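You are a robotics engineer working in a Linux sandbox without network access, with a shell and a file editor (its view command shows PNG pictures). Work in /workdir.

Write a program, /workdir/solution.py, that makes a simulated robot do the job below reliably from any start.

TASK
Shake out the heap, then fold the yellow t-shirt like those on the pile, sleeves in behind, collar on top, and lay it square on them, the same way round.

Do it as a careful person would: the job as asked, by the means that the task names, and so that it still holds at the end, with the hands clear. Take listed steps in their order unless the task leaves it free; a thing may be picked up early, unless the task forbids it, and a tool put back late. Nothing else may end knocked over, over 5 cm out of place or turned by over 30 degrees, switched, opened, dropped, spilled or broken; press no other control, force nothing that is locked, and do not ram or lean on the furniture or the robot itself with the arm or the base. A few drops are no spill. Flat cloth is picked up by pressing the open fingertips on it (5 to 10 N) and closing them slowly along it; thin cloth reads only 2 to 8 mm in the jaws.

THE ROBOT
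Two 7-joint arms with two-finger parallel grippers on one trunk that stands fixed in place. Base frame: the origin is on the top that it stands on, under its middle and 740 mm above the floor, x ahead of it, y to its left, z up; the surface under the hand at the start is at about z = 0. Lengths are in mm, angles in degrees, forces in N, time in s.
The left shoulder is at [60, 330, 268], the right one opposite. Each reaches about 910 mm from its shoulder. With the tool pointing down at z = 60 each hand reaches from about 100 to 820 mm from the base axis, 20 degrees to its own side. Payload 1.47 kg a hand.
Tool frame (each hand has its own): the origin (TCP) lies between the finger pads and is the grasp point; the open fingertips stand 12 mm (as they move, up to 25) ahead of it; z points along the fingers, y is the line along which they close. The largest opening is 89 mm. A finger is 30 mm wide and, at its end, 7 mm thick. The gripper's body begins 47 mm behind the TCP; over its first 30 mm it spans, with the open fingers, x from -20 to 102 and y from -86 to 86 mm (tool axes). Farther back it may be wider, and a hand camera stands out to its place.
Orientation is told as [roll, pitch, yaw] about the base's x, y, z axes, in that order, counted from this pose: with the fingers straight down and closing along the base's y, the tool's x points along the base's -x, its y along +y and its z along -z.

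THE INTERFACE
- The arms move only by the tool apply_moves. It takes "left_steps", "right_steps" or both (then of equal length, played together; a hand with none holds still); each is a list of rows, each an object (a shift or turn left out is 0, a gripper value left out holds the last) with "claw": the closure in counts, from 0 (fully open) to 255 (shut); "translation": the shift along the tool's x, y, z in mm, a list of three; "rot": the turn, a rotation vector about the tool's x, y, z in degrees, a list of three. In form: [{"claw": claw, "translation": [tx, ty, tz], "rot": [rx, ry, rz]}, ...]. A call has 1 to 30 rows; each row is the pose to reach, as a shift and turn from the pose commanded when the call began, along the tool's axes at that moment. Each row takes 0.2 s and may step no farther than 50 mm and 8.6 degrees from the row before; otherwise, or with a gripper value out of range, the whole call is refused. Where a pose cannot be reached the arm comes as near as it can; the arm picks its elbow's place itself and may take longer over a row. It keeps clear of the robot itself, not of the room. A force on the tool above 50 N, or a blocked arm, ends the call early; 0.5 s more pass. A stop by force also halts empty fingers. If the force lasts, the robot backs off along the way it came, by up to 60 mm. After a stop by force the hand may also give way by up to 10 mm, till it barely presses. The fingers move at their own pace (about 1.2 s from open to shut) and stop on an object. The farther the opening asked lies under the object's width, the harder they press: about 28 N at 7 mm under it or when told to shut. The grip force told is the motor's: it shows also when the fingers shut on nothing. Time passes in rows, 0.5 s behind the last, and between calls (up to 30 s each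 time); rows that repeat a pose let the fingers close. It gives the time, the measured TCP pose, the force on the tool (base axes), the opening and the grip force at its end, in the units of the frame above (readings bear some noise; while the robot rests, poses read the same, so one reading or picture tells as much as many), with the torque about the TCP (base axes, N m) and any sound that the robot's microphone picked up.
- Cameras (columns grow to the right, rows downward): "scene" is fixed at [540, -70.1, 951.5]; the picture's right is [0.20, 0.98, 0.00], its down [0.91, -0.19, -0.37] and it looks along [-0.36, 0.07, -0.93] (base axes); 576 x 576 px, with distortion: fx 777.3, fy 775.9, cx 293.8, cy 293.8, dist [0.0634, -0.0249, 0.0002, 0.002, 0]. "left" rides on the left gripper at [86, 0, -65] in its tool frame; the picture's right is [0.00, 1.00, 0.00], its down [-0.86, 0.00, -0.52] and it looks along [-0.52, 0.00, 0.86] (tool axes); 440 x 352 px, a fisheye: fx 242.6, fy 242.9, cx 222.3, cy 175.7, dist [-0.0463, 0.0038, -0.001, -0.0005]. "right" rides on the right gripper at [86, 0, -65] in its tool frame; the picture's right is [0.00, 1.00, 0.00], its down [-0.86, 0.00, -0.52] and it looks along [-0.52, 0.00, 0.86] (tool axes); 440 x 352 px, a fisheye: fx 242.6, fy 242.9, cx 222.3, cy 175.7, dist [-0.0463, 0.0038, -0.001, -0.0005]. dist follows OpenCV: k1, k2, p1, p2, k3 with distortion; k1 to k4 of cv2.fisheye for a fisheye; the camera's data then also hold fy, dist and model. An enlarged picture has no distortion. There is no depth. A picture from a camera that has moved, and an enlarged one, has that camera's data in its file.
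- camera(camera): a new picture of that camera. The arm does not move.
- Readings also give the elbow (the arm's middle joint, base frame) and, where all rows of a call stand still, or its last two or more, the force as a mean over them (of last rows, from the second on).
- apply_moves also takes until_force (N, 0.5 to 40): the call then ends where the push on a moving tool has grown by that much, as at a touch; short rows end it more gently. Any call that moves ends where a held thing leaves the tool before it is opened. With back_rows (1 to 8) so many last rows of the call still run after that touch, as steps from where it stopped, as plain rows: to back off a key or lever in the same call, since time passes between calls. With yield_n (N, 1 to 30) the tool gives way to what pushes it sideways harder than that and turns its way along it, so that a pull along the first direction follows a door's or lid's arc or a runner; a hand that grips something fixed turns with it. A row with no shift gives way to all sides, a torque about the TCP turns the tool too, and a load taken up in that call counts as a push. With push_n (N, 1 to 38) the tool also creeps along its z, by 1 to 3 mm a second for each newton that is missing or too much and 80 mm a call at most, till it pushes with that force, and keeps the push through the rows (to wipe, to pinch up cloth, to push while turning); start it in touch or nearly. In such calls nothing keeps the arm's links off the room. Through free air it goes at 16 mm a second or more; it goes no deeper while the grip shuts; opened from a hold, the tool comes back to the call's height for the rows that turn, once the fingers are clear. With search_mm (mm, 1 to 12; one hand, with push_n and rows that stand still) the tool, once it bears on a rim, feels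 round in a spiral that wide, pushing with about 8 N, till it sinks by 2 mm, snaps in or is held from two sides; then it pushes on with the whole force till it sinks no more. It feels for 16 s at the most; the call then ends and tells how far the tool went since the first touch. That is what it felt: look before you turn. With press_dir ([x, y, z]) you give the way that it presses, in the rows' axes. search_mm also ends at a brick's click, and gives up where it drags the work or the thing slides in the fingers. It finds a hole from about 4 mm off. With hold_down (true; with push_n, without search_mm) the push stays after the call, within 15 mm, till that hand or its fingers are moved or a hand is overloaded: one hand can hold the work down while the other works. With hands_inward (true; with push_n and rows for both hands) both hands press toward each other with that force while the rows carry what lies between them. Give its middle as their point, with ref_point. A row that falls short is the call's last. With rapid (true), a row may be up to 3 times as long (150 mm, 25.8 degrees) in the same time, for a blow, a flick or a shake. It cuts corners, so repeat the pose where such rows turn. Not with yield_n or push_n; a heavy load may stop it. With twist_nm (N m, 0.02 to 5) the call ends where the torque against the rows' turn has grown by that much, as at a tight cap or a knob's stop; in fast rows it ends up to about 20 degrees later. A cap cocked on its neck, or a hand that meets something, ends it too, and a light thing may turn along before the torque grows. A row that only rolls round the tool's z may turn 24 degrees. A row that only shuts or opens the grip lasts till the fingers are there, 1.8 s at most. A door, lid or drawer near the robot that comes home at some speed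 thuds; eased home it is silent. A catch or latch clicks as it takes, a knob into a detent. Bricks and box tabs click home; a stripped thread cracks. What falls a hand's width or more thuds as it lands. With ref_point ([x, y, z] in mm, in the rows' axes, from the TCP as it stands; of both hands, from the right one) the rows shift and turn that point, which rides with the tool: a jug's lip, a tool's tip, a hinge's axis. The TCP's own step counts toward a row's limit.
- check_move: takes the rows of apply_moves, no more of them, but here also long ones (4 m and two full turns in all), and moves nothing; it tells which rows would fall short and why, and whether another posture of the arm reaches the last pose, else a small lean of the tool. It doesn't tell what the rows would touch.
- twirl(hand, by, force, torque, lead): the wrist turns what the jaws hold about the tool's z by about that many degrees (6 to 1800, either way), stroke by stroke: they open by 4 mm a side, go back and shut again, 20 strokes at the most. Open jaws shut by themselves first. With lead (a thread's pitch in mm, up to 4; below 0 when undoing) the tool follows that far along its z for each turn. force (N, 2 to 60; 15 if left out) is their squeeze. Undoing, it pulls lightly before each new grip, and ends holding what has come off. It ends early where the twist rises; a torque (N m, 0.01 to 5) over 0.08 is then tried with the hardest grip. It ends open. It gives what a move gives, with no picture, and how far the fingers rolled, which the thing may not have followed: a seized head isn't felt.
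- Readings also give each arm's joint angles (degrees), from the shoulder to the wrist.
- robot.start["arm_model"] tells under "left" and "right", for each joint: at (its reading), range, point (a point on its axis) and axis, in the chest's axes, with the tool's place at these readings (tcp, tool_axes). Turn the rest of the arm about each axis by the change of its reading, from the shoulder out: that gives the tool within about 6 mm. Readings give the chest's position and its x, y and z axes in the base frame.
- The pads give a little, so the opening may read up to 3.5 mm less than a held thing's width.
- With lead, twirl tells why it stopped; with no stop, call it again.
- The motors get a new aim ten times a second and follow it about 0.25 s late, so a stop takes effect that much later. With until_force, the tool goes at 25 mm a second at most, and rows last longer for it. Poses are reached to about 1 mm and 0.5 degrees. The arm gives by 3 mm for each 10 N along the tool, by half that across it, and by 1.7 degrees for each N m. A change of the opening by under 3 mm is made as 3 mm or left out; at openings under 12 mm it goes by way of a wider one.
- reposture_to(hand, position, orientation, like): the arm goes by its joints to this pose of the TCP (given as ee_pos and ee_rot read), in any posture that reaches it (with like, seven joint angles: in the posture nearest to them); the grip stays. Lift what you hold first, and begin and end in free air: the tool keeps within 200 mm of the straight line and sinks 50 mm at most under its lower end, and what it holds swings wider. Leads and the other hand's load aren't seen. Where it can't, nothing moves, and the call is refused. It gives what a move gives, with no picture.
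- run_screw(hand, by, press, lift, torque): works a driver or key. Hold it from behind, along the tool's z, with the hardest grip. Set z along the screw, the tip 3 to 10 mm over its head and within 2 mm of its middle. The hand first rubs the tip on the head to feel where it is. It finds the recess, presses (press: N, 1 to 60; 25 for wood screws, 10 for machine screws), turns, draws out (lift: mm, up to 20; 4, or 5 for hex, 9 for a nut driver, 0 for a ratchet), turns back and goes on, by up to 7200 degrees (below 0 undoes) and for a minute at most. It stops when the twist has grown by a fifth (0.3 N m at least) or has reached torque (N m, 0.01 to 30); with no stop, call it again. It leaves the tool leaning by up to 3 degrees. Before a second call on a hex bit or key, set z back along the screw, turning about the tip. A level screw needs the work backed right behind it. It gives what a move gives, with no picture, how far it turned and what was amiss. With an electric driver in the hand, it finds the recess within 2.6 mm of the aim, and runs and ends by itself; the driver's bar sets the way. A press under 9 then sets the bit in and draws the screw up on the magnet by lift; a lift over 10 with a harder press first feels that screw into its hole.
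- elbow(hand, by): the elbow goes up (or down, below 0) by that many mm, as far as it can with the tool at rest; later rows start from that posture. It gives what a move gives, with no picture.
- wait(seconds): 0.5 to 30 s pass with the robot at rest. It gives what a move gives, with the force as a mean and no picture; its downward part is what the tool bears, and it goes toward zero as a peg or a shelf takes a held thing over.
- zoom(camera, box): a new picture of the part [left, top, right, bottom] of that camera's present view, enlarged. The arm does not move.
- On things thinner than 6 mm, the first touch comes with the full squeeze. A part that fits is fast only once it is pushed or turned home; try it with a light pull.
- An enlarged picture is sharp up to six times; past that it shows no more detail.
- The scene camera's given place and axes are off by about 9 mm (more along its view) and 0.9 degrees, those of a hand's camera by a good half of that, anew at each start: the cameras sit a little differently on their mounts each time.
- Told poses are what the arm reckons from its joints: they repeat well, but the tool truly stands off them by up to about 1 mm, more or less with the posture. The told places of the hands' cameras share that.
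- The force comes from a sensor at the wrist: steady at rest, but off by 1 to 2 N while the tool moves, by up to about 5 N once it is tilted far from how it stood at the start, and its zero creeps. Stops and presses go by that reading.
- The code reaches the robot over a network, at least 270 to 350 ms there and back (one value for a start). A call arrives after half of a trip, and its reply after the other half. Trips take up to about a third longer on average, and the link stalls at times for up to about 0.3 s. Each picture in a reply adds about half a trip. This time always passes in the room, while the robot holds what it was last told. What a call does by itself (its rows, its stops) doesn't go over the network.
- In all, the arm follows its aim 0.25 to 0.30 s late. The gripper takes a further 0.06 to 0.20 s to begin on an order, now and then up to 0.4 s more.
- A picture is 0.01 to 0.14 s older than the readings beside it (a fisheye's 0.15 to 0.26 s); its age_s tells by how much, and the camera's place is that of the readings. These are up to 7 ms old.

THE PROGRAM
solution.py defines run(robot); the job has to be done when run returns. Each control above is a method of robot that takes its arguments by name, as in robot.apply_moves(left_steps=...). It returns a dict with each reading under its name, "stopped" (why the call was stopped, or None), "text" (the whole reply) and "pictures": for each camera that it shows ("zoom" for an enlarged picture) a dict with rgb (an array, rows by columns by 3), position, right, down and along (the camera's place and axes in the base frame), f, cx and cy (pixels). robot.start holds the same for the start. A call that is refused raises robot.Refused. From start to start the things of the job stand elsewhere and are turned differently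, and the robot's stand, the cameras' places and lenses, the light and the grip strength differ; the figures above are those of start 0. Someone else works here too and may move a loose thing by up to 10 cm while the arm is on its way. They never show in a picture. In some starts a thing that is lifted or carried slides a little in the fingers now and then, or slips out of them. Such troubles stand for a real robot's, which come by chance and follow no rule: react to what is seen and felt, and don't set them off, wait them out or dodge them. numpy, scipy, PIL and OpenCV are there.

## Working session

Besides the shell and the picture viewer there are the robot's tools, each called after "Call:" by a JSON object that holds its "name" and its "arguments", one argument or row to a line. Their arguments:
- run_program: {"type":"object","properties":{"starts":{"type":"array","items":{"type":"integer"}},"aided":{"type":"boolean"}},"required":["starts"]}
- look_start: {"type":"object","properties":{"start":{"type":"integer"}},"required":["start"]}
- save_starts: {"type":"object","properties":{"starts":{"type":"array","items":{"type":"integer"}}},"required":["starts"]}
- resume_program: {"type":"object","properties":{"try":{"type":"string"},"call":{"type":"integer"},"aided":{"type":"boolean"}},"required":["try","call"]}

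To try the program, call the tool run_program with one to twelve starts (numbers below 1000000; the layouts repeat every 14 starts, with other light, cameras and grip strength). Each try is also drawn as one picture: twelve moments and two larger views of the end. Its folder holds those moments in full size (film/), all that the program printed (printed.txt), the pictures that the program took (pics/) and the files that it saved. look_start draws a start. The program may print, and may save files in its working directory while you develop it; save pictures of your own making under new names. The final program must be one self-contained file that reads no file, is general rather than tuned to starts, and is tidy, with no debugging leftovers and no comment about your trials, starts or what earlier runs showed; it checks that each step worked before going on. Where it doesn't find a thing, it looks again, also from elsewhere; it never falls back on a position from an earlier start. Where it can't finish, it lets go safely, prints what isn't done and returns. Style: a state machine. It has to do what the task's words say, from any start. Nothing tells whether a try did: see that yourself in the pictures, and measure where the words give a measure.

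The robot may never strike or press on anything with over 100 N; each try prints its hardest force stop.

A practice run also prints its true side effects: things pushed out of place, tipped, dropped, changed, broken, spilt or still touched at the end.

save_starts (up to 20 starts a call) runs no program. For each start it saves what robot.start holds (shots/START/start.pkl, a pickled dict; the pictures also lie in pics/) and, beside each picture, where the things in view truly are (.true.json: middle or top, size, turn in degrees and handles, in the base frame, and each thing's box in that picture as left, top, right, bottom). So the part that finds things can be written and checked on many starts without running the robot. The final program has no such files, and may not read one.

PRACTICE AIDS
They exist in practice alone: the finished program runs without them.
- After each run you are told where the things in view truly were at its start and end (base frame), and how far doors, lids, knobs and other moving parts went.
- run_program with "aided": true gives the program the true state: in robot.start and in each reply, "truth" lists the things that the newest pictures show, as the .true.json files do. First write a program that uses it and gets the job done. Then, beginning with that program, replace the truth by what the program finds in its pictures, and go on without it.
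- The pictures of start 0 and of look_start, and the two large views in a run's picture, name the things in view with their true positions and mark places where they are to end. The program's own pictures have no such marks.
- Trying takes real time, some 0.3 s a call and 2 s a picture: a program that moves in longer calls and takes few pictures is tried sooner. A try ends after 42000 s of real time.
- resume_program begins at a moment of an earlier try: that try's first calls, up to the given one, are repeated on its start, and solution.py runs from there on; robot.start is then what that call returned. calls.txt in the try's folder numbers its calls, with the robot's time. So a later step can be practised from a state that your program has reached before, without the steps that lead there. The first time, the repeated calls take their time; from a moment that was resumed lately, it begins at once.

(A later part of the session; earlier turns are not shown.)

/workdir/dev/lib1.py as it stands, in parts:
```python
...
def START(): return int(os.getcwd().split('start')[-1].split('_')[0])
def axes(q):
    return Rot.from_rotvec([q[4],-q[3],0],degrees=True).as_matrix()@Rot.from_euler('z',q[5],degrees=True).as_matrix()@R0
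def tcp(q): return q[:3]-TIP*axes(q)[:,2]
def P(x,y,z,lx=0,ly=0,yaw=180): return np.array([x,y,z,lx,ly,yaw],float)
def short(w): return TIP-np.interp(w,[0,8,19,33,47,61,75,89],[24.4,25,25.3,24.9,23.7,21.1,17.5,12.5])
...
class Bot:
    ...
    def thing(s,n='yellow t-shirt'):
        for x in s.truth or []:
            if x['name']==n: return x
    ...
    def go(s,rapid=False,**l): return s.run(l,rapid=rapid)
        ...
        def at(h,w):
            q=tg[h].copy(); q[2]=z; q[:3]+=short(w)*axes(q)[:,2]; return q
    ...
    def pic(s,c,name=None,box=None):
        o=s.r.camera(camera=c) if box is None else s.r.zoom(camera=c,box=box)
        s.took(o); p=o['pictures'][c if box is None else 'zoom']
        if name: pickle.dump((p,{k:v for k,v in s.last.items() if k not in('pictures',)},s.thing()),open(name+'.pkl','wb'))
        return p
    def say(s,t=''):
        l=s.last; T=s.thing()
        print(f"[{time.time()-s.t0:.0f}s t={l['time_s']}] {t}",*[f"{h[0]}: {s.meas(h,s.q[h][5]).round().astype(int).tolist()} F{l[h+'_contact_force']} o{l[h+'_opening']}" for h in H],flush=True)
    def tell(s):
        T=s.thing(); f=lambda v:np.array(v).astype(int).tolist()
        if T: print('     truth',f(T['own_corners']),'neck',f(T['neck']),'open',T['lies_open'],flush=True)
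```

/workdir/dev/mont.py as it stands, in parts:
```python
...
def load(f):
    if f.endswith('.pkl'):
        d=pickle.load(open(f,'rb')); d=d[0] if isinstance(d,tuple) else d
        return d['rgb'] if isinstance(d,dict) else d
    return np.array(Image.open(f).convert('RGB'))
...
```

View /tmp/m0.png

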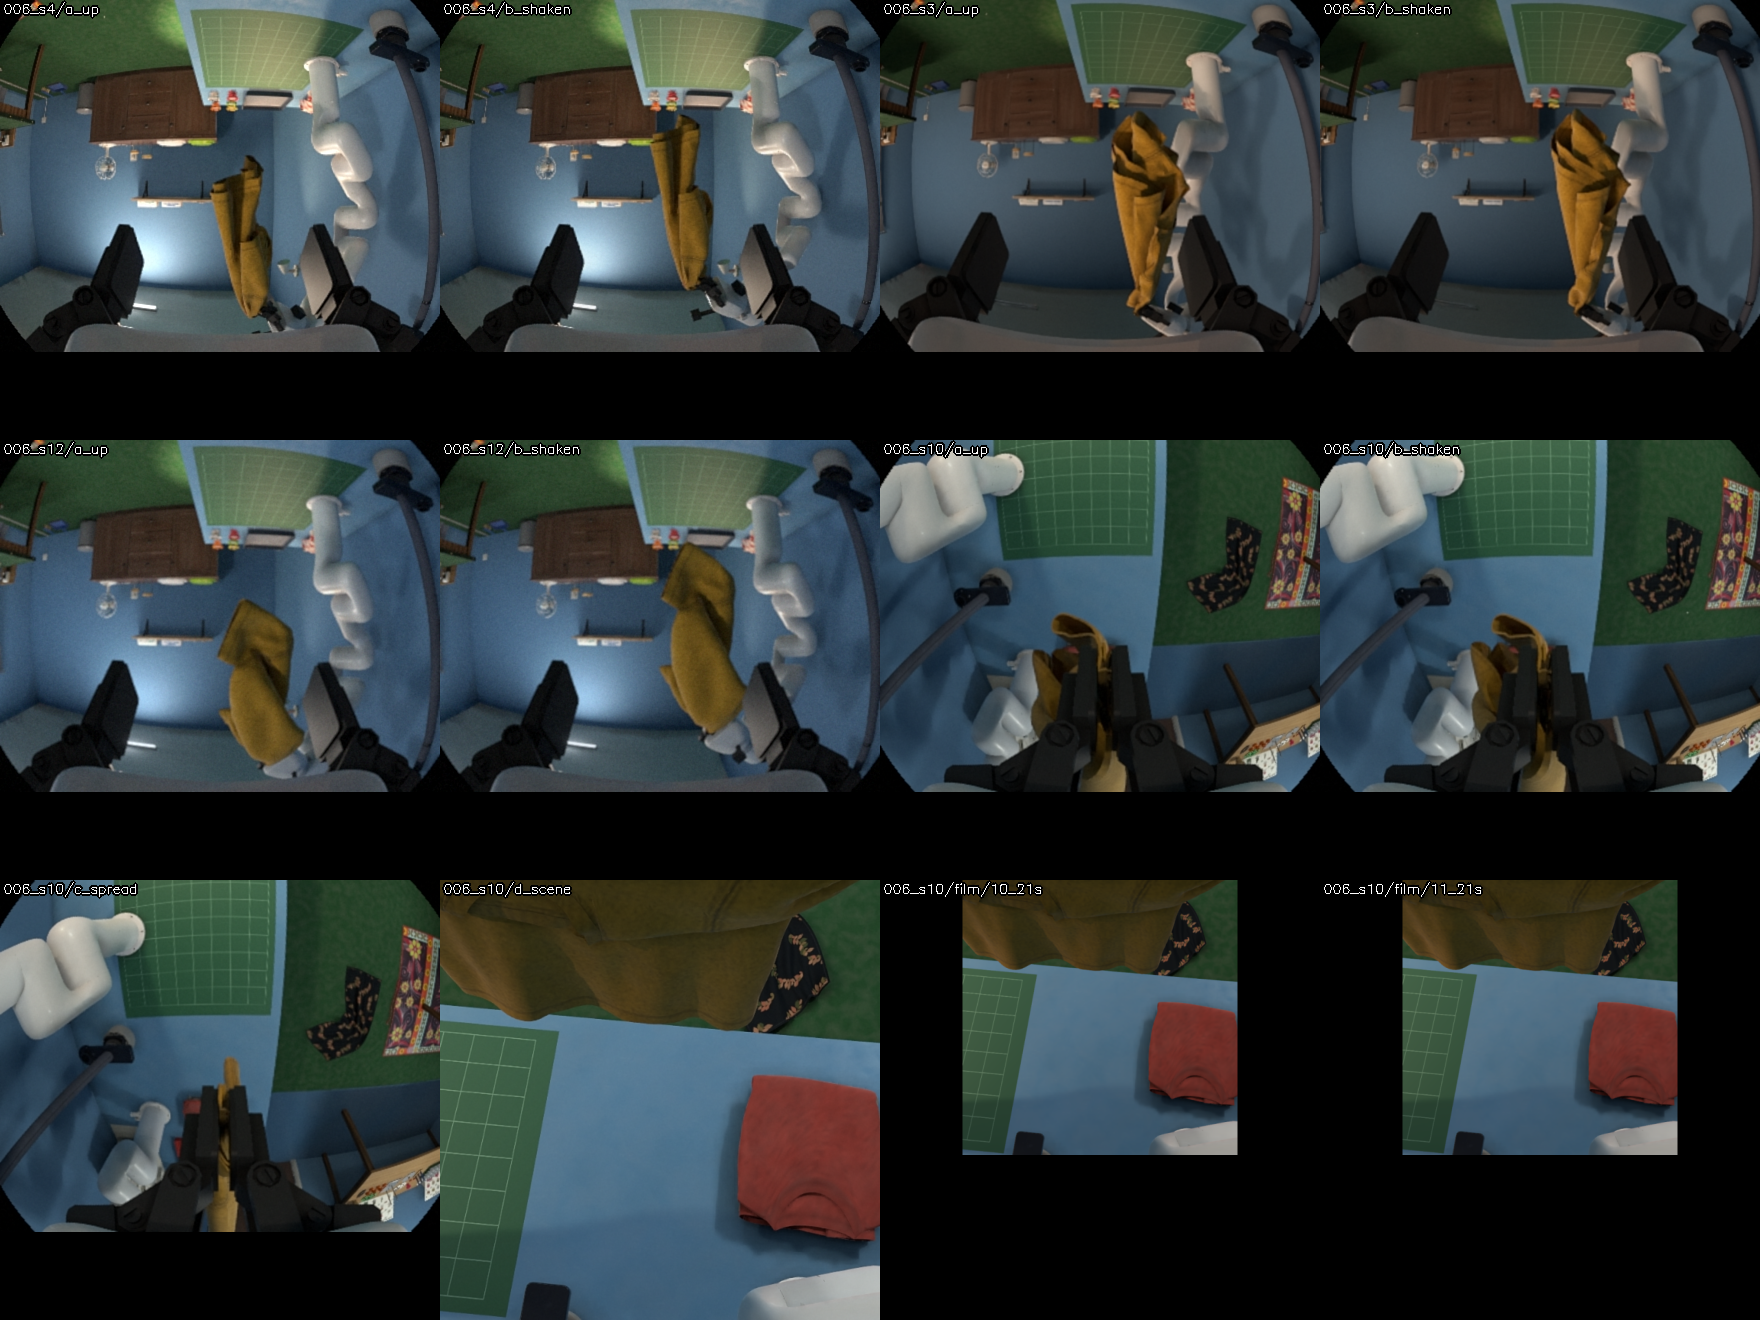

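```bash
cd /workdir; cat > dev/e5.py <<'E'
def run(robot):
    b=Bot(robot); S=START(); rng=np.random.default_rng(S); log=[]
    def rec(tag): log.append((tag,{h:b.q[h].copy() for h in H},{k:v for k,v in b.last.items() if k not in('pictures','arm_model')}))
    rec('start')
    b.go(left=P(350,200,330,0,0,180),right=P(350,-300,330,0,0,180),rapid=True); rec('ready')
    for k in range(45):
        h='left' if (S%2 or k%3==0) else 'right'; sg=1 if h=='left' else -1
        o='right' if h=='left' else 'left'
        if abs(b.q[o][1])<300: b.go(**{o:P(400,-sg*330,330,0,0,180)},rapid=True); rec('park')
        q=P(rng.uniform(150,480),sg*rng.uniform(-150,380),rng.uniform(190,520),*rng.normal(0,12,2),rng.uniform(50,310))
        if S==7 and h=='left': q[2]=rng.uniform(30,400); q[1]=rng.uniform(-50,250)
        if np.hypot(*(q[:2]-SH[h][:2]))<210: continue
        a=b.q[h].copy()
        for f in (.33,.66,1):
            r=b.go(**{h:a+(q-a)*f},rapid=bool(k%2)); rec(h)
    pickle.dump((robot.start['arm_model'],log),open('arm.pkl','wb'))
E
cat dev/lib1.py dev/e5.py > solution.py
```

```text
(no output)
```

Call:
{"name": "run_program", "arguments": {
  "starts": [7,8]
}}

```text
start 7: the program ran to its end; ended at 195 s after 118 calls; force stops 0; side effects: none; picture: runs/007_start7/film.png
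truly, at the start (base frame, mm): yellow t-shirt middle [311.0, -318.0, 30.0], its own corners (two of the hem, then the upper outer ends) [[392.0, -326.0, 2.0], [318.0, -288.0, 4.0], [309.0, -232.0, 1.0], [381.0, -397.0, 1.0]], the middle of its top edge [210.0, -311.0, 9.0], 18% lying open; folded red t-shirt middle [172.0, -569.0, 31.0], turned 98.0 degrees; folded grey t-shirt middle [172.0, -578.0, 10.0], turned 95.0 degrees; black thumb nut middle [382.0, -727.0, 7.0], turned 0.0 degrees; black thumb nut middle [322.0, -727.0, 7.0], turned 0.0 degrees
truly, at the end (base frame, mm): yellow t-shirt middle [311.0, -318.0, 30.0], its own corners (two of the hem, then the upper outer ends) [[392.0, -326.0, 2.0], [318.0, -288.0, 4.0], [309.0, -232.0, 1.0], [381.0, -397.0, 1.0]], the middle of its top edge [210.0, -311.0, 9.0], 18% lying open; white sample pot middle [387.0, 445.0, 20.0], turned 90.0 degrees; red sample pot middle [302.0, 445.0, 20.0], turned 90.0 degrees

start 8: the program ran to its end; ended at 268 s after 154 calls; force stops 0; side effects: none; picture: runs/007_start8/film.png
truly, at the start (base frame, mm): yellow t-shirt middle [269.0, -308.0, 30.0], its own corners (two of the hem, then the upper outer ends) [[341.0, -344.0, 2.0], [286.0, -282.0, 4.0], [298.0, -227.0, 1.0], [305.0, -407.0, 1.0]], the middle of its top edge [177.0, -263.0, 9.0], 18% lying open; folded red t-shirt middle [198.0, -584.0, 31.0], turned 89.0 degrees; folded grey t-shirt middle [201.0, -586.0, 10.0], turned 86.0 degrees
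truly, at the end (base frame, mm): yellow t-shirt middle [269.0, -308.0, 30.0], its own corners (two of the hem, then the upper outer ends) [[341.0, -344.0, 2.0], [286.0, -282.0, 4.0], [298.0, -227.0, 1.0], [305.0, -407.0, 1.0]], the middle of its top edge [177.0, -263.0, 9.0], 18% lying open; white sample pot middle [387.0, 445.0, 20.0], turned 90.0 degrees; red sample pot middle [302.0, 445.0, 20.0], turned 90.0 degrees; green sample pot middle [302.0, 535.0, 20.0], turned 90.0 degrees; orange sample pot middle [382.0, 625.0, 20.0], turned 90.0 degrees
  off left 31.3 4.1 [ 293.7 -139.5  413.9  -13.5    9.8  243.2] [ 300.  -109.4  408.3  -12.7    9.1  239.2] [54.4, 40.3, 12.4, 21.7, -0.6, 132.4, 123.7] []
  off left 45.6 9.4 [ 168.9 -140.9  466.7   19.8   -5.2   65.1] [ 188.3 -101.5  454.7   18.5   -4.4   74.5] [60.8, -8.0, 20.7, 87.3, -14.8, 92.7, -25.7] []
```

```bash
cd /workdir; cat > /tmp/t.py <<'E'
import pickle,numpy as np
np.set_printoptions(precision=0,suppress=True,linewidth=200)
for s in(7,8):
    m,log=pickle.load(open(f'runs/007_start{s}/arm.pkl','rb'))
    for tag,q,l in log[:34]:
        for h in('left','right'):
            if tag in(h,'start','ready'): print(s,tag[:2],h[0],l['time_s'],q[h],np.array(l[h+'_joint angles']),np.array(l[h+'_elbow']))
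E
python3 /tmp/t.py
```

```text
7 st l 0.0 [318. -42. 345.   0.   0.   0.] [  49.   -5.    6.   99.    0.   86. -125.] [ 75. 305. 564.]
7 st r 0.0 [ 354. -512.  254.   -0.    0.    0.] [-57. -28.  21. 133.  10.  74. 138.] [  25. -242.  550.]
7 re l 2.5 [350. 200. 330.   0.   0. 180.] [ 13. -32.   8. 125.   4.  86.  20.] [-47. 348. 545.]
7 re r 2.5 [ 350. -300.  330.    0.    0.  180.] [ -3. -36.   6. 128.   3.  88.   1.] [ -70. -318.  535.]
7 le l 4.5 [352. 199. 232.  -4.  -2. 212.] [  6. -29.  13. 138.   9.  74.  47.] [-38. 329. 549.]
7 le l 6.4 [354. 198. 133.  -7.  -4. 244.] [  1. -20.  19. 147.  14.  58.  74.] [  7. 314. 560.]
7 le l 8.3 [356. 196.  32. -11.  -5. 277.] [ -4.  -2.  23. 150.  15.  41. 104.] [101. 312. 562.]
7 le l 9.7 [375. 170.  93.  -6.  -3. 240.] [  1. -10.  23. 146.  12.  48.  75.] [ 57. 309. 565.]
7 le l 11.0 [394. 143. 154.  -1.  -1. 204.] [  6. -14.  22. 139.   8.  55.  46.] [ 35. 313. 564.]
7 le l 12.3 [413. 116. 217.   4.   1. 166.] [ 11. -15.  21. 130.   2.  61.  16.] [ 30. 317. 564.]
7 le l 14.0 [435.  66. 230.  -2.  -6. 141.] [ 13.  -5.  18. 118.   9.  65. -11.] [ 82. 308. 564.]
7 le l 15.8 [456.  15. 243.  -9. -14. 117.] [ 14.   6.  18. 105.  16.  70. -37.] [133. 296. 555.]
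7 le l 17.4 [479. -37. 257. -15. -22.  92.] [ 12.  17.  21.  92.  22.  75. -63.] [186. 284. 534.]
7 le l 18.9 [374. -17. 243. -13. -15. 122.] [ 16.  -2.  21. 115.  22.  70. -28.] [ 90. 301. 563.]
7 le l 20.9 [269.   3. 228. -10.  -8. 152.] [ 19. -19.  28. 130.  22.  70.   9.] [  2. 324. 560.]
7 le l 22.4 [162.  24. 214.  -6.  -1. 184.] [ 21. -36.  38. 140.  28.  76.  48.] [-82. 349. 529.]
7 le l 25.3 [159.  15. 255.  -0.  -4. 140.] [ 32. -38.  30. 138.  21.  75.  12.] [-78. 386. 526.]
7 le l 27.4 [157.   6. 295.   6.  -7.  96.] [ 44. -40.  24. 135.  13.  73. -23.] [-64. 418. 524.]
7 le l 29.4 [154.  -4. 337.  13. -10.  51.] [ 55. -40.  19. 132.   3.  73. -59.] [-40. 441. 525.]
7 le l 31.1 [182.  35. 247.   4.  -6. 114.] [ 38. -43.  24. 144.  17.  69. -14.] [-81. 414. 516.]
7 le l 32.7 [210.  73. 157.  -5.  -3. 178.] [ 21. -37.  32. 152.  27.  64.  32.] [-79. 354. 530.]
7 le l 34.5 [238. 112.  64. -15.   1. 243.] [ -0. -18.  45. 154.  27.  54.  86.] [  8. 293. 559.]
7 le l 36.2 [264.  74.  92.  -7.  -4. 212.] [  7. -20.  40. 152.  28.  49.  58.] [ -8. 304. 557.]
7 le l 37.9 [291.  35. 120.   1.  -9. 182.] [ 14. -21.  36. 150.  27.  42.  31.] [ -9. 315. 557.]
7 le l 39.7 [318.  -5. 150.   9. -14. 151.] [ 19. -19.  34. 148.  23.  33.   6.] [ -2. 321. 559.]
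7 le l 40.8 [351.  -5. 193.  12. -12. 172.] [ 11. -21.  37. 141.  18.  40.  28.] [ -9. 311. 557.]
7 le l 41.9 [385.  -5. 236.  15. -10. 194.] [  1. -21.  42. 133.  16.  46.  48.] [ -9. 296. 556.]
7 le l 43.3 [419.  -5. 280.  17.  -8. 216.] [ -7. -19.  47. 124.  12.  52.  71.] [  1. 284. 556.]
7 le l 45.2 [378.  10. 280.  15.  -1. 180.] [  1. -21.  44. 123.   5.  61.  42.] [-10. 295. 555.]
7 le l 47.1 [337.  25. 279.  13.   6. 143.] [ 10. -21.  40. 122.  -0.  70.  11.] [-13. 308. 556.]
7 le l 49.0 [295.  40. 279.  11.  14. 106.] [ 18. -20.  38. 121.  -5.  80. -20.] [ -8. 318. 558.]
7 le l 50.4 [343.  25. 266.  12.  12. 165.] [  3. -16.  48. 119.  -5.  74.  37.] [ 11. 293. 559.]
7 le l 51.9 [390.   9. 254.  14.  10. 224.] [-10.  -9.  59. 115. -10.  68.  98.] [ 50. 283. 562.]
7 le l 53.4 [438.  -6. 241.  15.   8. 285.] [-12.   5.  63. 110. -24.  67. 166.] [119. 294. 558.]
7 le l 54.8 [364.  16. 241.  12.   5. 263.] [ -6. -19.  53. 124.   3.  63. 127.] [  1. 282. 556.]
7 le l 56.3 [290.  39. 241.   8.   2. 240.] [  9. -32.  40. 134.  14.  67. 100.] [-64. 316. 538.]
8 st l 0.0 [390. -30. 264.   0.   0.   0.] [  43.    2.    4.  105.   -0.   74. -132.] [103. 285. 559.]
8 st r 0.0 [ 371. -397.  294.    0.    0.    0.] [-49. -37.  27. 130.  16.  83. 151.] [ -12. -211.  531.]
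8 re l 2.6 [350. 200. 330.   0.   0. 180.] [ 14. -31.   7. 125.   4.  86.  20.] [-46. 350. 545.]
8 re r 2.6 [ 350. -300.  330.    0.    0.  180.] [  2. -36.   3. 128.   2.  88.   4.] [ -71. -331.  536.]
8 ri r 5.6 [ 332. -217.  295.    6.    3.  159.] [  1. -45.  15. 139.  12.  79.  31.] [-110. -318.  512.]
8 ri r 6.7 [ 313. -133.  261.   11.    6.  138.] [ -0. -51.  29. 146.  25.  70.  57.] [-139. -302.  488.]
8 ri r 8.2 [295. -48. 225.  17.   9. 117.] [ -1. -54.  47. 149.  40.  59.  84.] [-156. -289.  468.]
8 ri r 9.9 [267. -16. 302.  14.   6. 145.] [  3. -47.  42. 132.  27.  72.  68.] [-129. -303.  496.]
8 ri r 11.6 [239.  15. 379.  11.   3. 174.] [  6. -35.  42. 112.  17.  86.  51.] [ -79. -310.  530.]
8 ri r 13.3 [211.  47. 459.   7.  -1. 204.] [  8. -16.  51.  84.   6. 102.  36.] [   6. -296.  559.]
8 le l 17.1 [383. 285. 383.   1.  -6. 162.] [ 14. -29.  -8. 114.   2.  92. -11.] [-31. 360. 550.]
8 le l 18.2 [367. 239. 436.   2. -13. 143.] [ 22. -30. -10. 108.   7.  97. -23.] [-31. 376. 548.]
8 le l 19.4 [349. 193. 491.   3. -20. 124.] [ 28. -30. -11. 100.  12. 100. -35.] [-24. 386. 548.]
8 ri r 22.9 [ 319. -203.  327.    1.   -7.  176.] [  2. -37.  21. 127.   5.  90.  23.] [ -78. -316.  531.]
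8 ri r 24.7 [239. -77. 324.   2. -14. 172.] [  2. -34.  43. 117.  10.  97.  47.] [ -75. -299.  532.]
8 ri r 26.6 [156.  54. 320.   3. -22. 168.] [-28. -21.  93.  92.   9. 106.  76.] [ -12. -233.  540.]
8 ri r 27.8 [220.  47. 292.   8. -17. 160.] [-19. -21.  81. 103.   6.  92.  79.] [ -15. -250.  545.]
8 ri r 29.2 [284.  39. 263.  12. -12. 153.] [-17. -24.  73. 113.   7.  77.  80.] [ -27. -251.  542.]
8 ri r 30.3 [350.  32. 234.  17.  -6. 145.] [-22. -24.  73. 120.   7.  61.  83.] [ -21. -244.  541.]
8 le l 34.2 [368. 297. 378.  -5.   5. 199.] [  6. -25.   2. 111.  -3.  99.  27.] [-17. 336. 556.]
8 le l 35.7 [335. 265. 426. -10.   9. 218.] [  4. -21.  11.  99.  -3. 114.  50.] [  1. 324. 560.]
8 le l 37.3 [302. 231. 476. -15.  14. 237.] [  2. -14.  20.  83.  -4. 129.  76.] [ 34. 312. 564.]
8 ri r 40.4 [ 425. -192.  325.   -0.    3.  164.] [ -4. -19.  19. 115.  10.  82.  29.] [  13. -309.  561.]
8 ri r 42.5 [450. -55. 319.  -0.   7. 148.] [ -1.  -4.  31. 103.   9.  78.  61.] [  84. -303.  564.]
8 ri r 44.7 [476.  87. 314.  -0.  10. 131.] [13. 19. 37. 80. -4. 76. 97.] [ 185. -270.  531.]
8 ri r 46.6 [418.  60. 322.   0.   2. 165.] [10. 11. 41. 88. -5. 82. 67.] [ 145. -280.  549.]
8 ri r 48.5 [359.  32. 330.   0.  -6. 198.] [10.  3. 44. 92. -6. 89. 36.] [ 107. -284.  558.]
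8 ri r 50.4 [298.   4. 338.   1. -14. 233.] [12. -4. 46. 96. -6. 97.  4.] [  70. -290.  563.]
8 le l 53.4 [344. 282. 294.  10.   3. 149.] [ 18. -47.  -2. 143.  -8.  76. -14.] [-109.  387.  506.]
8 le l 54.9 [288. 234. 257.  20.   6. 117.] [ 31. -64.   7. 158. -11.  73. -26.] [-150.  448.  444.]
```

```bash
cd /workdir; cat > /tmp/t.py <<'E'
import pickle,numpy as np,sys
sys.path.insert(0,'dev')
from lib1 import *
np.set_printoptions(precision=2,suppress=True,linewidth=200)
def rotm(a,t):
    K=np.array([[0,-a[2],a[1]],[a[2],0,-a[0]],[-a[1],a[0],0]]); return np.eye(3)+np.sin(t)*K+(1-np.cos(t))*K@K
class Arm:
    def __init__(s,m):
        s.at=np.radians(m['at']); s.pt=np.array(m['point'])+[0,0,268]; s.ax=np.array(m['axis']); s.ax/=np.linalg.norm(s.ax,axis=1)[:,None]
        s.tcp=np.array(m['tcp'])+[0,0,268]; s.R=np.array(m['tool_axes']).T
    def fk(s,j):
        R=np.eye(3); t=np.zeros(3); P=[];A=[]
        for i in range(7):
            P.append(R@s.pt[i]+t); A.append(R@s.ax[i])
            Q=rotm(s.ax[i],j[i]-s.at[i]); t=t+R@(s.pt[i]-Q@s.pt[i]); R=R@Q
        p=R@s.tcp+t; P=np.array(P);A=np.array(A)
        return p,R@s.R,np.vstack([np.cross(A,p-P).T/1000,A.T]),P
rows=[]
for s in(7,8):
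    m,log=pickle.load(open(f'runs/007_start{s}/arm.pkl','rb'))
    A={h:Arm(m[h]) for h in H}
    for (t0,q0,l0),(t1,q1,l1) in zip(log[:-1],log[1:]):
        for h in H:
            if np.abs(q0[h]-q1[h]).max()<1: continue
            j=np.radians(l0[h+'_joint angles']); j1=np.radians(l1[h+'_joint angles'])
            ja=j.copy()
            for f in np.linspace(0,1,13)[1:]:
                q=q0[h]+(q1[h]-q0[h])*f
                for it in range(2):
                    p,R,J,_=A[h].fk(j); e=np.r_[(tcp(q)-p)/1000,Rot.from_matrix(axes(q)@R.T).as_rotvec()]
                    j=j+np.linalg.pinv(J)@e
            n=np.linalg.svd(J)[2][-1]
            rows.append((h,l1['time_s']-l0['time_s'],n,np.degrees(j),np.degrees(j1),np.degrees(n@(j1-j))))
for r in rows[:25]: print(r[0][0],round(r[1],1),r[3].round(),r[4].round(),round(r[5],1))
for h in H:
    R=[r for r in rows if r[0]==h]
    y=np.array([r[5] for r in R]); print(h,len(R),'rms',y.std())
    X=np.array([np.r_[r[2]*r[4],r[2]] for r in R]); c=np.linalg.lstsq(X,y,rcond=None)[0]; print(c,(y-X@c).std())
E
python3 /tmp/t.py
```

```text
l 2.5 [ 15. -31.   7. 124.   3.  86.  20.] [ 13. -32.   8. 125.   4.  86.  20.] -2.5
r 2.5 [ -4. -36.   7. 128.   4.  88.   1.] [ -3. -36.   6. 128.   3.  88.   1.] -2.1
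l 2.0 [  7. -29.  13. 138.   9.  73.  47.] [  6. -29.  13. 138.   9.  74.  47.] 0.1
l 1.9 [  1. -20.  19. 147.  14.  58.  74.] [  1. -20.  19. 147.  14.  58.  74.] -0.1
l 1.9 [ -4.  -2.  23. 150.  14.  41. 105.] [ -4.  -2.  23. 150.  15.  41. 104.] 0.0
l 1.4 [  1. -10.  23. 146.  12.  48.  75.] [  1. -10.  23. 146.  12.  48.  75.] -0.2
l 1.3 [  6. -14.  22. 139.   8.  55.  46.] [  6. -14.  22. 139.   8.  55.  46.] -0.2
l 1.3 [ 11. -15.  21. 130.   2.  61.  16.] [ 11. -15.  21. 130.   2.  61.  16.] 0.2
l 1.7 [ 13.  -5.  18. 118.   9.  65. -11.] [ 13.  -5.  18. 118.   9.  65. -11.] -0.1
l 1.8 [ 14.   6.  18. 105.  16.  70. -37.] [ 14.   6.  18. 105.  16.  70. -37.] 0.1
l 1.6 [ 12.  17.  21.  92.  22.  75. -63.] [ 12.  17.  21.  92.  22.  75. -63.] 0.0
l 1.5 [ 16.  -2.  21. 114.  22.  70. -28.] [ 16.  -2.  21. 115.  22.  70. -29.] -0.3
l 2.0 [ 18. -19.  28. 130.  23.  70.   9.] [ 19. -19.  28. 130.  22.  70.   9.] 0.6
l 1.5 [ 20. -37.  38. 140.  28.  76.  48.] [ 21. -36.  38. 140.  28.  76.  48.] 0.7
l 2.9 [ 32. -39.  31. 138.  21.  75.  12.] [ 32. -38.  30. 138.  21.  75.  12.] 0.5
l 2.1 [ 43. -40.  24. 135.  13.  73. -23.] [ 44. -40.  24. 135.  13.  73. -23.] 0.4
l 2.0 [ 54. -39.  19. 131.   3.  73. -59.] [ 55. -40.  19. 132.   3.  73. -59.] 0.2
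l 1.7 [ 39. -42.  23. 144.  17.  69. -13.] [ 38. -43.  24. 144.  17.  69. -14.] -1.6
l 1.6 [ 21. -36.  32. 152.  27.  64.  32.] [ 21. -37.  32. 152.  27.  64.  32.] 0.6
l 1.8 [ -1. -17.  45. 154.  27.  54.  86.] [ -0. -18.  45. 154.  27.  54.  86.] -0.8
l 1.7 [  7. -20.  41. 152.  28.  49.  58.] [  7. -20.  40. 152.  28.  49.  58.] 0.5
l 1.7 [ 13. -21.  37. 150.  27.  42.  32.] [ 14. -21.  36. 150.  27.  42.  31.] 0.4
l 1.8 [ 19. -19.  34. 149.  23.  33.   6.] [ 19. -19.  34. 148.  23.  33.   6.] 0.5
l 1.1 [ 11. -21.  37. 141.  19.  40.  28.] [ 11. -21.  37. 141.  18.  40.  28.] 0.4
l 1.1 [  3. -20.  41. 133.  15.  46.  49.] [  1. -21.  42. 133.  16.  46.  48.] -2.8
left 176 rms 194.53141382422373
[   -1.91    12.67     3.51    19.94    65.73    13.5      0.53 -1027.41   647.14 -1084.23 24818.33   954.84  1685.04  1543.57] 98.29052891564753
right 98 rms 3.7442697897728077
[   0.03   -0.34    0.05   -6.36    2.61    1.62    0.01    6.84  -16.97    4.03  587.87  -29.76 -291.15  -30.23] 2.4007142614340533
```

```bash
cd /workdir; cat > dev/lib2.py <<'E'
def project(p,Pt):
    d=np.asarray(Pt,float)-np.asarray(p['position'])
    x=d@np.asarray(p['right']); y=d@np.asarray(p['down']); z=d@np.asarray(p['along'])
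    fy=p.get('fy',p['f']); k=p.get('dist')
    if p.get('model')=='fisheye':
        r=np.hypot(x,y)+1e-9; th=np.arctan2(r,z); t2=th*th
        td=th*(1+k[0]*t2+k[1]*t2**2+k[2]*t2**3+k[3]*t2**4); u=x/r*td; v=y/r*td; ok=th<1.25
    else:
        ok=z>1; z=np.where(ok,z,1); u=x/z; v=y/z
        if k is not None:
            r2=u*u+v*v; ok&=r2<1; g=1+k[0]*r2+k[1]*r2*r2+k[4]*r2**3
            u,v=u*g+2*k[2]*u*v+k[3]*(r2+2*u*u), v*g+k[2]*(r2+2*v*v)+2*k[3]*u*v
    return np.stack([p['f']*u+p['cx'],fy*v+p['cy']],-1),ok
X1,Y1,RES=600,450,1.5
def ortho(p,z=4):
    X,Y=np.meshgrid(np.arange(X1,-50,-RES),np.arange(Y1,-450,-RES),indexing='ij')
    uv,ok=project(p,np.stack([X,Y,np.full_like(X,z)],-1)); uv=uv.astype(np.float32); uv[~ok]=-10
    return cv2.remap(np.ascontiguousarray(p['rgb']),uv[...,0],uv[...,1],cv2.INTER_LINEAR)
def px(p): return (int(round((Y1-p[1])/RES)),int(round((X1-p[0])/RES)))
def outline(im):
    h=cv2.cvtColor(cv2.GaussianBlur(im,(3,3),0),cv2.COLOR_RGB2HSV)
    m=((h[...,0]>=12)&(h[...,0]<=30)&(h[...,1]>130)&(h[...,2]>40)).astype(np.uint8)
    m=cv2.morphologyEx(m,cv2.MORPH_CLOSE,np.ones((3,3),np.uint8))
    c=max(cv2.findContours(m,cv2.RETR_EXTERNAL,cv2.CHAIN_APPROX_NONE)[0],key=cv2.contourArea)[:,0]
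    return np.stack([X1-c[:,1]*RES,Y1-c[:,0]*RES],1)
def wrap(y,mid,per=180): return mid+(y-mid+per/2)%per-per/2
def az(h,p): return np.degrees(np.arctan2(p[1]-SH[h][1],p[0]-SH[h][0]))
def ang(d): return np.degrees(np.arctan2(d[1],d[0]))
def unit(d): return np.asarray(d,float)/np.linalg.norm(d)
def pinch(b,tg,w0=50,z=0.5,n=4):
    def at(h,w):
        q=tg[h].copy(); q[2]=z; q[:3]+=short(w)*axes(q)[:,2]; return q
    legs=[{h:at(h,w0)+[0,0,16,0,0,0] for h in tg},{**{h:at(h,w0) for h in tg},'step':8,'hold':1}]
    for i,w in enumerate(list(np.linspace(w0,0,n+1)[1:])+[0,0]): legs.append({**{h:at(h,w)+[.6*(i%2),0,0,0,0,0] for h in tg},'w':{h:w for h in tg}})
    o=b.run(*legs); b.say('pinched'); return o
def look(b,name,y=0):
    b.go(left=P(290,y+10,440,15,0,180),right=P(400,-330,330,0,0,180),rapid=True,w={'left':89})
    p=b.pic('left',name,box=[60,0,380,270]); b.say('look '+name); b.tell()
    im=ortho(p); o=outline(im); v=im.copy(); T=b.thing()
    if T:
        for i,c in enumerate(T['own_corners']+[T['neck']]): cv2.putText(v,'hHsSn'[i],px(c),0,.5,(255,0,255),1); cv2.circle(v,px(c),2,(255,0,255),-1)
    cv2.imwrite(name+'.png',v[...,::-1]); print('     area',cv2.contourArea(o.astype(np.float32)))
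    return o
E
cat > dev/e6.py <<'E'
def two(b,A,B,dA,dB,edge,zup=480,L=400,sign=-1,shake=True,force=4):
    if A[1]<B[1]: A,B,dA,dB=B,A,dB,dA
    line=ang(A-B)-90
    yl=wrap(ang(dA)-90,270+line); yr=wrap(ang(dB)-90,90+line)
    yl=yl-180 if yl>az('left',A)+335 else yl; yr=yr+180 if yr<az('right',B)+25 else yr
    b.go(left=P(*A,110,0,0,yl),right=P(*B,110,0,0,yr),w={'left':50,'right':50},rapid=True)
    pinch(b,{'left':P(*A,0,0,0,yl),'right':P(*B,0,0,0,yr)})
    d=np.linalg.norm(A-B)/2; x=edge-60
    b.run(dict(left=P(*A,100,0,0,yl),right=P(*B,100,0,0,yr)),dict(left=P(x,d,zup,0,0,wrap(270,yl)),right=P(x,-d,zup,0,0,wrap(90,yr)))); b.say('up')
    finish(b,edge,zup,L,shake,force)
def finish(b,edge,zup,L,shake,force):
    s=lambda dl:{h:b.q[h]+np.array([0,dl if h=='left' else -dl,0,0,0,0]) for h in H}
    b.run({**s(300-b.q['left'][1]),'step':8},until_force=force); b.say('taut'); b.tell()
    q=s(-6); at=lambda x,z:{h:np.r_[x,q[h][1],z,q[h][3:]] for h in H}
    x=q['left'][0]
    if shake:
        b.run(at(x,zup),at(x+90,zup-40),at(x-40,zup),at(x+90,zup-40),at(x-40,zup),{**at(x,zup),'hold':2},rapid=True); b.say('shaken'); b.tell()
    b.run(at(edge+50,zup-60),at(edge+50,200),at(edge-100,90),at(130,30),at(105,8)); b.say('laid')
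    b.run({'w':{h:40 for h in H},**at(105,12),'hold':2},at(105,100))
def trail(b,h,A,dA,edge):
    y=wrap(ang(dA)-90,az(h,A)+180); sg=1 if h=='left' else -1; o='right' if h=='left' else 'left'
    b.go(**{h:P(*A,110,0,0,y),o:P(400,-sg*330,330,0,0,180)},w={h:50},rapid=True)
    pinch(b,{h:P(*A,0,0,0,y)})
    b.run({h:P(*A,120,0,0,y)},{h:P(330,sg*-60,520,0,0,y)}); b.say('up'); b.tell()
    b.run({h:P(330,-sg*80,400,0,0,y)},{h:P(330,sg*250,120,0,0,y)}); b.say('dragged'); b.tell()
    b.go(**{o:P(300,-sg*130,400,15,0,180)},rapid=True,w={o:89})
    name=f"t{int(b.last['time_s']):03d}_trail"
    im=ortho(b.pic(o,name,box=[60,0,380,270])); cv2.imwrite(name+'.png',im[...,::-1]); c=outline(im)
    tip=c[np.argmin(sg*c[:,1])]; near=c[np.linalg.norm(c-tip,axis=1)<50]; d=unit(tip-near.mean(0))
    return tip-20*d,d
def run(robot):
    b=Bot(robot); S=START(); T=b.thing(); c=np.array(T['centre'])[:2]; C=np.array(T['corners'])[:,:2]; b.say(f'start {S}')
    edge={3:500,4:500,10:500,6:500,9:500,13:500,1:500,2:500,5:500,12:500}.get(S%14,450)
    b.go(left=P(350,200,330,0,0,200),right=P(350,-300,330,0,0,160),rapid=True)
    def g(p,c,inset=20):
        d=unit(np.array(p[:2])-c); return np.array(p[:2])-inset*d,d
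    plan={3:'sh',4:'sn',10:'sh',17:'nh',18:'oh',24:'th',31:'Th',32:'uh',38:'Uh',6:'sn',9:'th',13:'uh'}[S]
    if plan[0] in'sno':
        i,j={'s':(0,3),'n':(1,3),'o':(0,1)}[plan[0]]
        (A,dA),(B,dB)=g(C[i],c),g(C[j],c,25); two(b,A,B,dA,dB,edge)
    else:
        A,dA=g(C[3 if plan[0] in'tT' else 1],c,23); h='left'
        B,dB=trail(b,h,A,dA,edge)
        if plan[0] in'TU':
            b.run({h:b.q[h]*[1,1,0,1,1,1]+[0,0,20,0,0,0]},{'w':{h:40},'hold':2},{h:b.q[h]})
            h='right'; B,dB=trail(b,h,B,dB,edge)
        o='right' if h=='left' else 'left'; y=wrap(ang(dB)-90,az(o,B)+180)
        b.go(**{o:P(*B,110,0,0,y)},w={o:50},rapid=True); pinch(b,{o:P(*B,0,0,0,y)})
        b.run({o:P(*B,120,0,0,y)},{k:P(edge-60,170 if k=='left' else -170,480,0,0,b.q[k][5]) for k in H}); b.say('up')
        finish(b,edge,480,400,True,4)
    for k in range(2):
        o=look(b,f'l{k}'); T=b.thing(); oc=np.array(T['own_corners'])[:,:2]; c=np.array(T['centre'])[:2]
        if plan[1]=='h' and k==0: (A,dA),(B,dB)=g(oc[0],c,25),g(oc[1],c,25)
        else:
            n=np.array(T['neck'][:2]); (A,dA),(B,dB)=[g(n+.5*(oc[i]-n),c,0) for i in(2,3)]
            dA=dB=unit(n-(oc[0]+oc[1])/2)
        two(b,A,B,dA,dB,edge)
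    look(b,'l2')
E
cat dev/lib1.py dev/lib2.py dev/e6.py > solution.py; python3 -m py_compile solution.py
```

```text
(no output)
```

Call:
{"name": "run_program", "arguments": {
  "starts": [3,4,10,17,18,24,31,32,38,6,9,13],
  "aided": true
}}

```text
start 3: the program ran to its end; ended at 65 s after 28 calls; force stops 0; side effects: none; picture: runs/008_start3/film.png
truly, at the start (base frame, mm): yellow t-shirt middle [359.0, -59.0, 30.0], its own corners (two of the hem, then the upper outer ends) [[440.0, -55.0, 2.0], [361.0, -28.0, 4.0], [345.0, 27.0, 1.0], [439.0, -127.0, 1.0]], the middle of its top edge [257.0, -65.0, 9.0], 18% lying open; folded red t-shirt middle [281.0, -333.0, 31.0], turned 89.0 degrees; folded grey t-shirt middle [284.0, -336.0, 10.0], turned 87.0 degrees; black thumb nut middle [372.0, -477.0, 7.0], turned 0.0 degrees; black thumb nut middle [432.0, -477.0, 7.0], turned 0.0 degrees
truly, at the end (base frame, mm): yellow t-shirt middle [475.0, 123.0, 18.0], its own corners (two of the hem, then the upper outer ends) [[395.0, 94.0, 62.0], [434.0, 205.0, 50.0], [420.0, 124.0, 1.0], [482.0, 45.0, 8.0]], the middle of its top edge [487.0, 70.0, -70.0], 22% lying open
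6 300.  319.8   6.1  -2.7 184.2] [417.3 121.  321.1   6.7  -2.6 183.8] [-106.1, 24.0, 145.6, 118.1, -16.2, 75.6, 48.0] []
  off right 181.4 0.4 [ 480.4 -114.7  364.1   -2.    -1.   146. ] [480.3  66.6 363.7  -2.4  -1.  146. ] [39.7, 56.3, -51.8, -2.2, 54.0, 127.5, 76.3] []
  stopped stopped in row 2 (left hand): the force on the tool changed by as much as was asked (hand on the other arm); the commanded pose now lies on the row's line, as far along as the tool got
[1470s t=58.6] taut l: [417, 121, 321, 7, -3, 184] F[-1.3, 0.8, 1.2] o50.0 r: [480, 67, 364, -2, -1, 146] F[1.0, -0.7, -0.8] o50.5
     truth [[395, 94, 62], [434, 205, 50], [420, 124, 1], [482, 45, 8]] neck [487, 70, -70] open 0.22
  off left 92.0 3.4 [417.3 115.  480.    6.7  -2.6 183.8] [411.1 116.8 388.2   9.3  -2.2 181.7] [-105.4, 23.8, 149.2, 108.1, -17.0, 84.5, 47.2] []
  off right 74.4 4.2 [417.3  72.6 480.   -2.4  -1.  146. ] [453.1  55.7 417.   -5.6   1.4 144.9] [55.4, 41.9, -54.4, 24.9, 44.2, 124.7, 69.6] []
[1472s t=60.3] shaken l: [411, 117, 388, 9, -2, 182] F[-22.9, 8.6, -19.0] o50.0 r: [453, 56, 417, -6, 1, 145] F[23.3, -8.1, 19.8] o50.5
     truth [[395, 94, 62], [434, 205, 50], [420, 124, 1], [482, 45, 8]] neck [487, 70, -70] open 0.22
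  off left 492.6 4.9 [105.  115.    8.    6.7  -2.6 183.8] [417.3 115.4 388.9  10.3  -1.8 180.8] [-105.0, 23.2, 148.8, 107.7, -17.9, 83.8, 46.4] []
  off right 537.5 4.9 [105.   72.6   8.   -2.4  -1.  146. ] [454.4  52.8 416.   -6.4   1.6 144.6] [54.2, 42.1, -53.8, 24.5, 44.8, 125.3, 69.9] []
[1474s t=61.5] laid l: [417, 115, 389, 10, -2, 181] F[-27.9, 7.7, -22.0] o50.0 r: [454, 53, 416, -6, 2, 145] F[27.9, -7.8, 22.5] o50.5
  off left 399.0 2.1 [105.  115.  100.    6.7  -2.6 183.8] [396.8 119.2 372.1   7.7  -4.5 183.9] [-105.5, 27.6, 149.2, 113.3, -16.2, 82.3, 50.4] []
  off right 457.7 2.1 [105.   72.6 100.   -2.4  -1.  146. ] [448.3  63.6 402.6  -3.7   0.6 146.3] [41.5, 51.3, -54.8, 0.0, 58.7, 130.9, 77.6] []
  off left 116.6 10.7 [290.  10. 440.  15.   0. 180.] [365.1  85.9 393.2   8.2  -3.8 186.9] [-103.1, 26.3, 153.8, 109.9, -15.5, 85.9, 59.2] []
  off right 397.2 34.6 [ 400. -330.  330.    0.    0.  180.] [451.   56.8 404.2  -2.9   1.9 145.6] [36.9, 52.7, -52.3, -5.7, 60.7, 131.5, 80.4] []
[1478s t=64.6] look l2 l: [365, 86, 393, 8, -4, 187] F[-4.8, 18.4, -2.4] o88.8 r: [451, 57, 404, -3, 2, 146] F[4.7, -18.4, 2.5] o40.5
     truth [[395, 94, 62], [434, 205, 50], [420, 124, 1], [482, 45, 8]] neck [487, 70, -70] open 0.22
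     area 40759.875

start 4: the program ran to its end; ended at 103 s after 28 calls; force stops 3, the hardest at 93 N; side effects: none; picture: runs/008_start4/film.png
truly, at the start (base frame, mm): yellow t-shirt middle [360.0, -55.0, 30.0], its own corners (two of the hem, then the upper outer ends) [[441.0, -52.0, 2.0], [363.0, -24.0, 4.0], [348.0, 31.0, 1.0], [439.0, -125.0, 1.0]], the middle of its top edge [258.0, -59.0, 9.0], 18% lying open; folded red t-shirt middle [285.0, -330.0, 31.0], turned 96.0 degrees; folded grey t-shirt middle [284.0, -338.0, 10.0], turned 94.0 degrees; black thumb nut middle [372.0, -477.0, 7.0], turned 0.0 degrees; black thumb nut middle [432.0, -477.0, 7.0], turned 0.0 degrees; jaw cover middle [358.0, -630.0, 21.0], turned 90.0 degrees; burnt element middle [402.0, -630.0, 19.0], turned 90.0 degrees; new element middle [446.0, -630.0, 19.0], turned 90.0 degrees; strip rest middle [402.0, -630.0, 8.0], turned 90.0 degrees; spare sealer middle [267.0, -630.0, 56.0], turned 90.0 degrees
truly, at the end (base frame, mm): yellow t-shirt middle [157.0, 12.0, 15.0], its own corners (two of the hem, then the upper outer ends) [[132.0, 180.0, 36.0], [225.0, 191.0, 8.0], [306.0, 98.0, 6.0], [227.0, -89.0, 1.0]], the middle of its top edge [184.0, -89.0, 21.0], 34% lying open; folded red t-shirt middle [283.0, -332.0, 31.0], turned 97.0 degrees; folded grey t-shirt middle [282.0, -339.0, 10.0], turned 94.0 degrees; black thumb nut middle [372.0, -477.0, 7.0], turned 0.0 degrees; black thumb nut middle [432.0, -477.0, 7.0], turned 0.0 degrees; jaw cover middle [358.0, -630.0, 21.0], turned 90.0 degrees
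d stopped in row 3 (left hand): the force on the tool passed its limit at 61 N (the readings are from after the stop) (hand on the other arm); the commanded pose is now the measured one
[2074s t=77.2] up l: [231, 14, 84, 1, -3, 178] F[-0.9, 3.1, 2.1] o50.4 r: [216, -111, 68, -2, 0, 178] F[1.6, -2.9, -2.4] o43.2
  off left 15.7 1.1 [231.  252.4  84.4   0.8  -3.3 177.8] [229.6 237.3  88.5   0.5  -2.4 178.4] [79.5, -92.7, -58.5, 173.7, -58.8, 93.5, 72.5] []
  off right 23.7 1.3 [ 215.7 -349.3   67.6   -1.8   -0.   177.6] [ 227.  -331.9   79.1   -1.3   -0.8  178.5] [52.7, -98.8, -59.1, 175.9, -59.2, 102.3, 50.7] []
  stopped stopped in row 29 (right hand): the arm was blocked (upper arm on something outside); the commanded pose is now the measured one
[2082s t=88.2] taut l: [230, 237, 89, 1, -2, 178] F[-0.1, 0.0, -0.2] o46.8 r: [227, -332, 79, -1, -1, 179] F[0.2, 0.1, -0.2] o43.7
     truth [[132, 180, 36], [225, 191, 8], [306, 98, 6], [227, -89, 1]] neck [184, -89, 21] open 0.34
[2085s t=91.2] shaken l: [230, 232, 480, 1, -2, 178] F[0.0, 0.0, -0.2] o46.8 r: [229, -326, 480, -1, -1, 179] F[0.4, 0.0, -0.2] o43.7
     truth [[132, 180, 36], [225, 191, 8], [306, 98, 6], [227, -89, 1]] neck [184, -89, 21] open 0.34
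  off left 123.1 0.0 [105.  231.3   8.    0.5  -2.4 178.4] [220.7 231.7  50.    0.5  -2.4 178.4] [73.9, -86.2, -67.0, 178.8, -66.8, 84.2, 71.1] []
  off right 129.4 2.0 [ 105.  -325.9    8.    -1.3   -0.8  178.5] [ 224.6 -331.3   57.    -1.6   -2.4  179.7] [48.6, -92.1, -62.8, 178.9, -63.3, 95.5, 47.8] []
  stopped stopped in row 24 (right hand): the arm was blocked (forearm on something outside); the commanded pose is now the measured one
[2091s t=98.0] laid l: [221, 232, 50, 1, -2, 178] F[0.0, -0.2, -0.1] o46.8 r: [225, -331, 57, -2, -2, 180] F[0.3, 0.2, -0.5] o43.7
  off left 121.8 0.4 [105.  231.3 100.    0.5  -2.4 178.4] [215.1 231.9  48.    0.5  -2.1 178.2] [73.1, -86.6, -66.7, 179.9, -66.6, 84.4, 71.2] []
  off right 123.2 3.0 [ 105.  -325.9  100.    -1.3   -0.8  178.5] [ 219.4 -333.    54.7   -1.9   -3.3  180.1] [48.2, -93.1, -62.7, 179.8, -63.5, 96.9, 47.8] []
  stopped stopped in row 1 (right hand): the arm was blocked (forearm on something outside); the commanded pose is now the measured one
[2096s t=101.9] look l2 l: [292, 13, 441, 15, 0, 180] F[-0.4, 0.2, -0.7] o88.9 r: [400, -330, 330, 0, 0, 180] F[0.1, 0.2, -0.4] o40.3
     truth [[132, 180, 36], [225, 191, 8], [306, 98, 6], [227, -89, 1]] neck [184, -89, 21] open 0.34
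     area 65868.75

start 10: the program ran to its end; ended at 99 s after 29 calls; force stops 1, the hardest at 57 N; side effects: none; picture: runs/008_start10/film.png
truly, at the start (base frame, mm): yellow t-shirt middle [344.0, -24.0, 30.0], its own corners (two of the hem, then the upper outer ends) [[425.0, -24.0, 2.0], [348.0, 7.0, 4.0], [335.0, 62.0, 1.0], [420.0, -97.0, 1.0]], the middle of its top edge [242.0, -25.0, 9.0], 18% lying open; folded red t-shirt middle [296.0, -334.0, 31.0], turned 89.0 degrees; folded grey t-shirt middle [298.0, -336.0, 10.0], turned 86.0 degrees; black thumb nut middle [372.0, -477.0, 7.0], turned 0.0 degrees; black thumb nut middle [432.0, -477.0, 7.0], turned 0.0 degrees
truly, at the end (base frame, mm): yellow t-shirt middle [360.0, 60.0, 22.0], its own corners (two of the hem, then the upper outer ends) [[231.0, 40.0, 2.0], [418.0, 224.0, 11.0], [367.0, 94.0, 1.0], [357.0, -39.0, 1.0]], the middle of its top edge [376.0, -12.0, 1.0], 27% lying open; folded red t-shirt middle [296.0, -334.0, 31.0], turned 89.0 degrees; folded grey t-shirt middle [298.0, -336.0, 10.0], turned 86.0 degrees; black thumb nut middle [372.0, -477.0, 7.0], turned 0.0 degrees; black thumb nut middle [432.0, -477.0, 7.0], turned 0.0 degrees; jaw cover middle [358.0, -630.0, 21.0], turned 90.0 degrees

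  stopped stopped in row 2 (left hand): the force on the tool passed its limit at 57 N (the readings are from after the stop) (hand on the other arm); the commanded pose is now the measured one
[2045s t=73.6] pinched l: [371, 50, 113, 3, -6, 199] F[-1.2, -0.3, -0.8] o49.9 r: [376, -63, 95, -3, 2, 195] F[-0.7, 0.4, -0.8] o49.9
  off left 378.9 69.8 [440.   33.3 480.    0.    0.  270. ] [373.2  55.6 107.6   1.9  -3.  200.3] [131.3, -57.2, -80.4, 134.8, -61.4, 70.4, 105.2] []
  off right 399.7 75.0 [440.  -33.3 480.    0.    0.  270. ] [380.  -64.1  86.   -2.2  -0.3 195. ] [139.2, -81.1, -79.0, 129.1, -74.0, 93.1, 74.6] []
  stopped stopped in row 2 (left hand): the arm was blocked (hand on the other arm); the commanded pose is now the measured one
[2047s t=74.7] up l: [373, 56, 108, 2, -3, 200] F[-0.2, 0.0, -0.1] o46.8 r: [380, -64, 86, -2, 0, 195] F[-0.3, -0.6, -1.3] o49.9
[2055s t=86.3] taut l: [373, 300, 111, 2, -3, 200] F[0.0, -0.6, -0.4] o46.8 r: [381, -309, 89, -2, -1, 195] F[0.0, -0.2, -0.2] o49.9
     truth [[231, 40, 2], [418, 224, 11], [367, 94, 1], [357, -39, 1]] neck [376, -12, 1] open 0.27
[2057s t=89.3] shaken l: [376, 291, 483, 1, -2, 200] F[-0.2, -0.2, 0.0] o46.8 r: [373, -299, 483, -2, -1, 195] F[-0.1, -0.3, -0.4] o49.9
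     truth [[231, 40, 2], [418, 224, 11], [367, 94, 1], [357, -39, 1]] neck [376, -12, 1] open 0.27
  off left 126.1 0.6 [105.  294.    8.    1.9  -3.  200.3] [222.1 294.8  54.7   1.5  -2.5 200.3] [55.8, -115.9, -73.1, 181.3, -72.4, 112.6, 77.4] []
  off right 111.1 0.5 [ 105.  -302.5    8.    -2.2   -0.3  195. ] [ 207.9 -302.5   49.8   -2.    -0.6  195.2] [55.7, -104.9, -69.1, 181.2, -67.4, 106.1, 42.1] []
[2062s t=94.6] laid l: [222, 295, 55, 1, -3, 200] F[0.1, -0.2, 0.3] o46.8 r: [208, -302, 50, -2, -1, 195] F[0.0, -0.3, -0.4] o49.9
  off left 125.4 0.8 [105.  294.  100.    1.9  -3.  200.3] [221.9 295.1  54.5   1.3  -2.5 200.3] [55.8, -115.8, -73.1, 181.2, -72.3, 112.6, 77.4] []
  off right 114.4 0.6 [ 105.  -302.5  100.    -2.2   -0.3  195. ] [ 207.7 -303.8   49.5   -2.1   -0.8  195.3] [56.1, -106.6, -69.8, 181.1, -68.2, 108.0, 42.3] []
  stopped stopped in row 2 (right hand): the arm was blocked (upper arm on something outside); the commanded pose is now the measured one
[2066s t=98.4] look l2 l: [290, 11, 440, 15, 0, 180] F[0.2, 0.2, -0.1] o88.9 r: [400, -329, 329, 0, 0, 180] F[-0.2, 0.0, -0.3] o40.8
     truth [[231, 40, 2], [418, 224, 11], [367, 94, 1], [357, -39, 1]] neck [376, -12, 1] open 0.27
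     area 47554.875

start 17: the program ran to its end; ended at 99 s after 28 calls; force stops 0; side effects: none; picture: runs/008_start17/film.png
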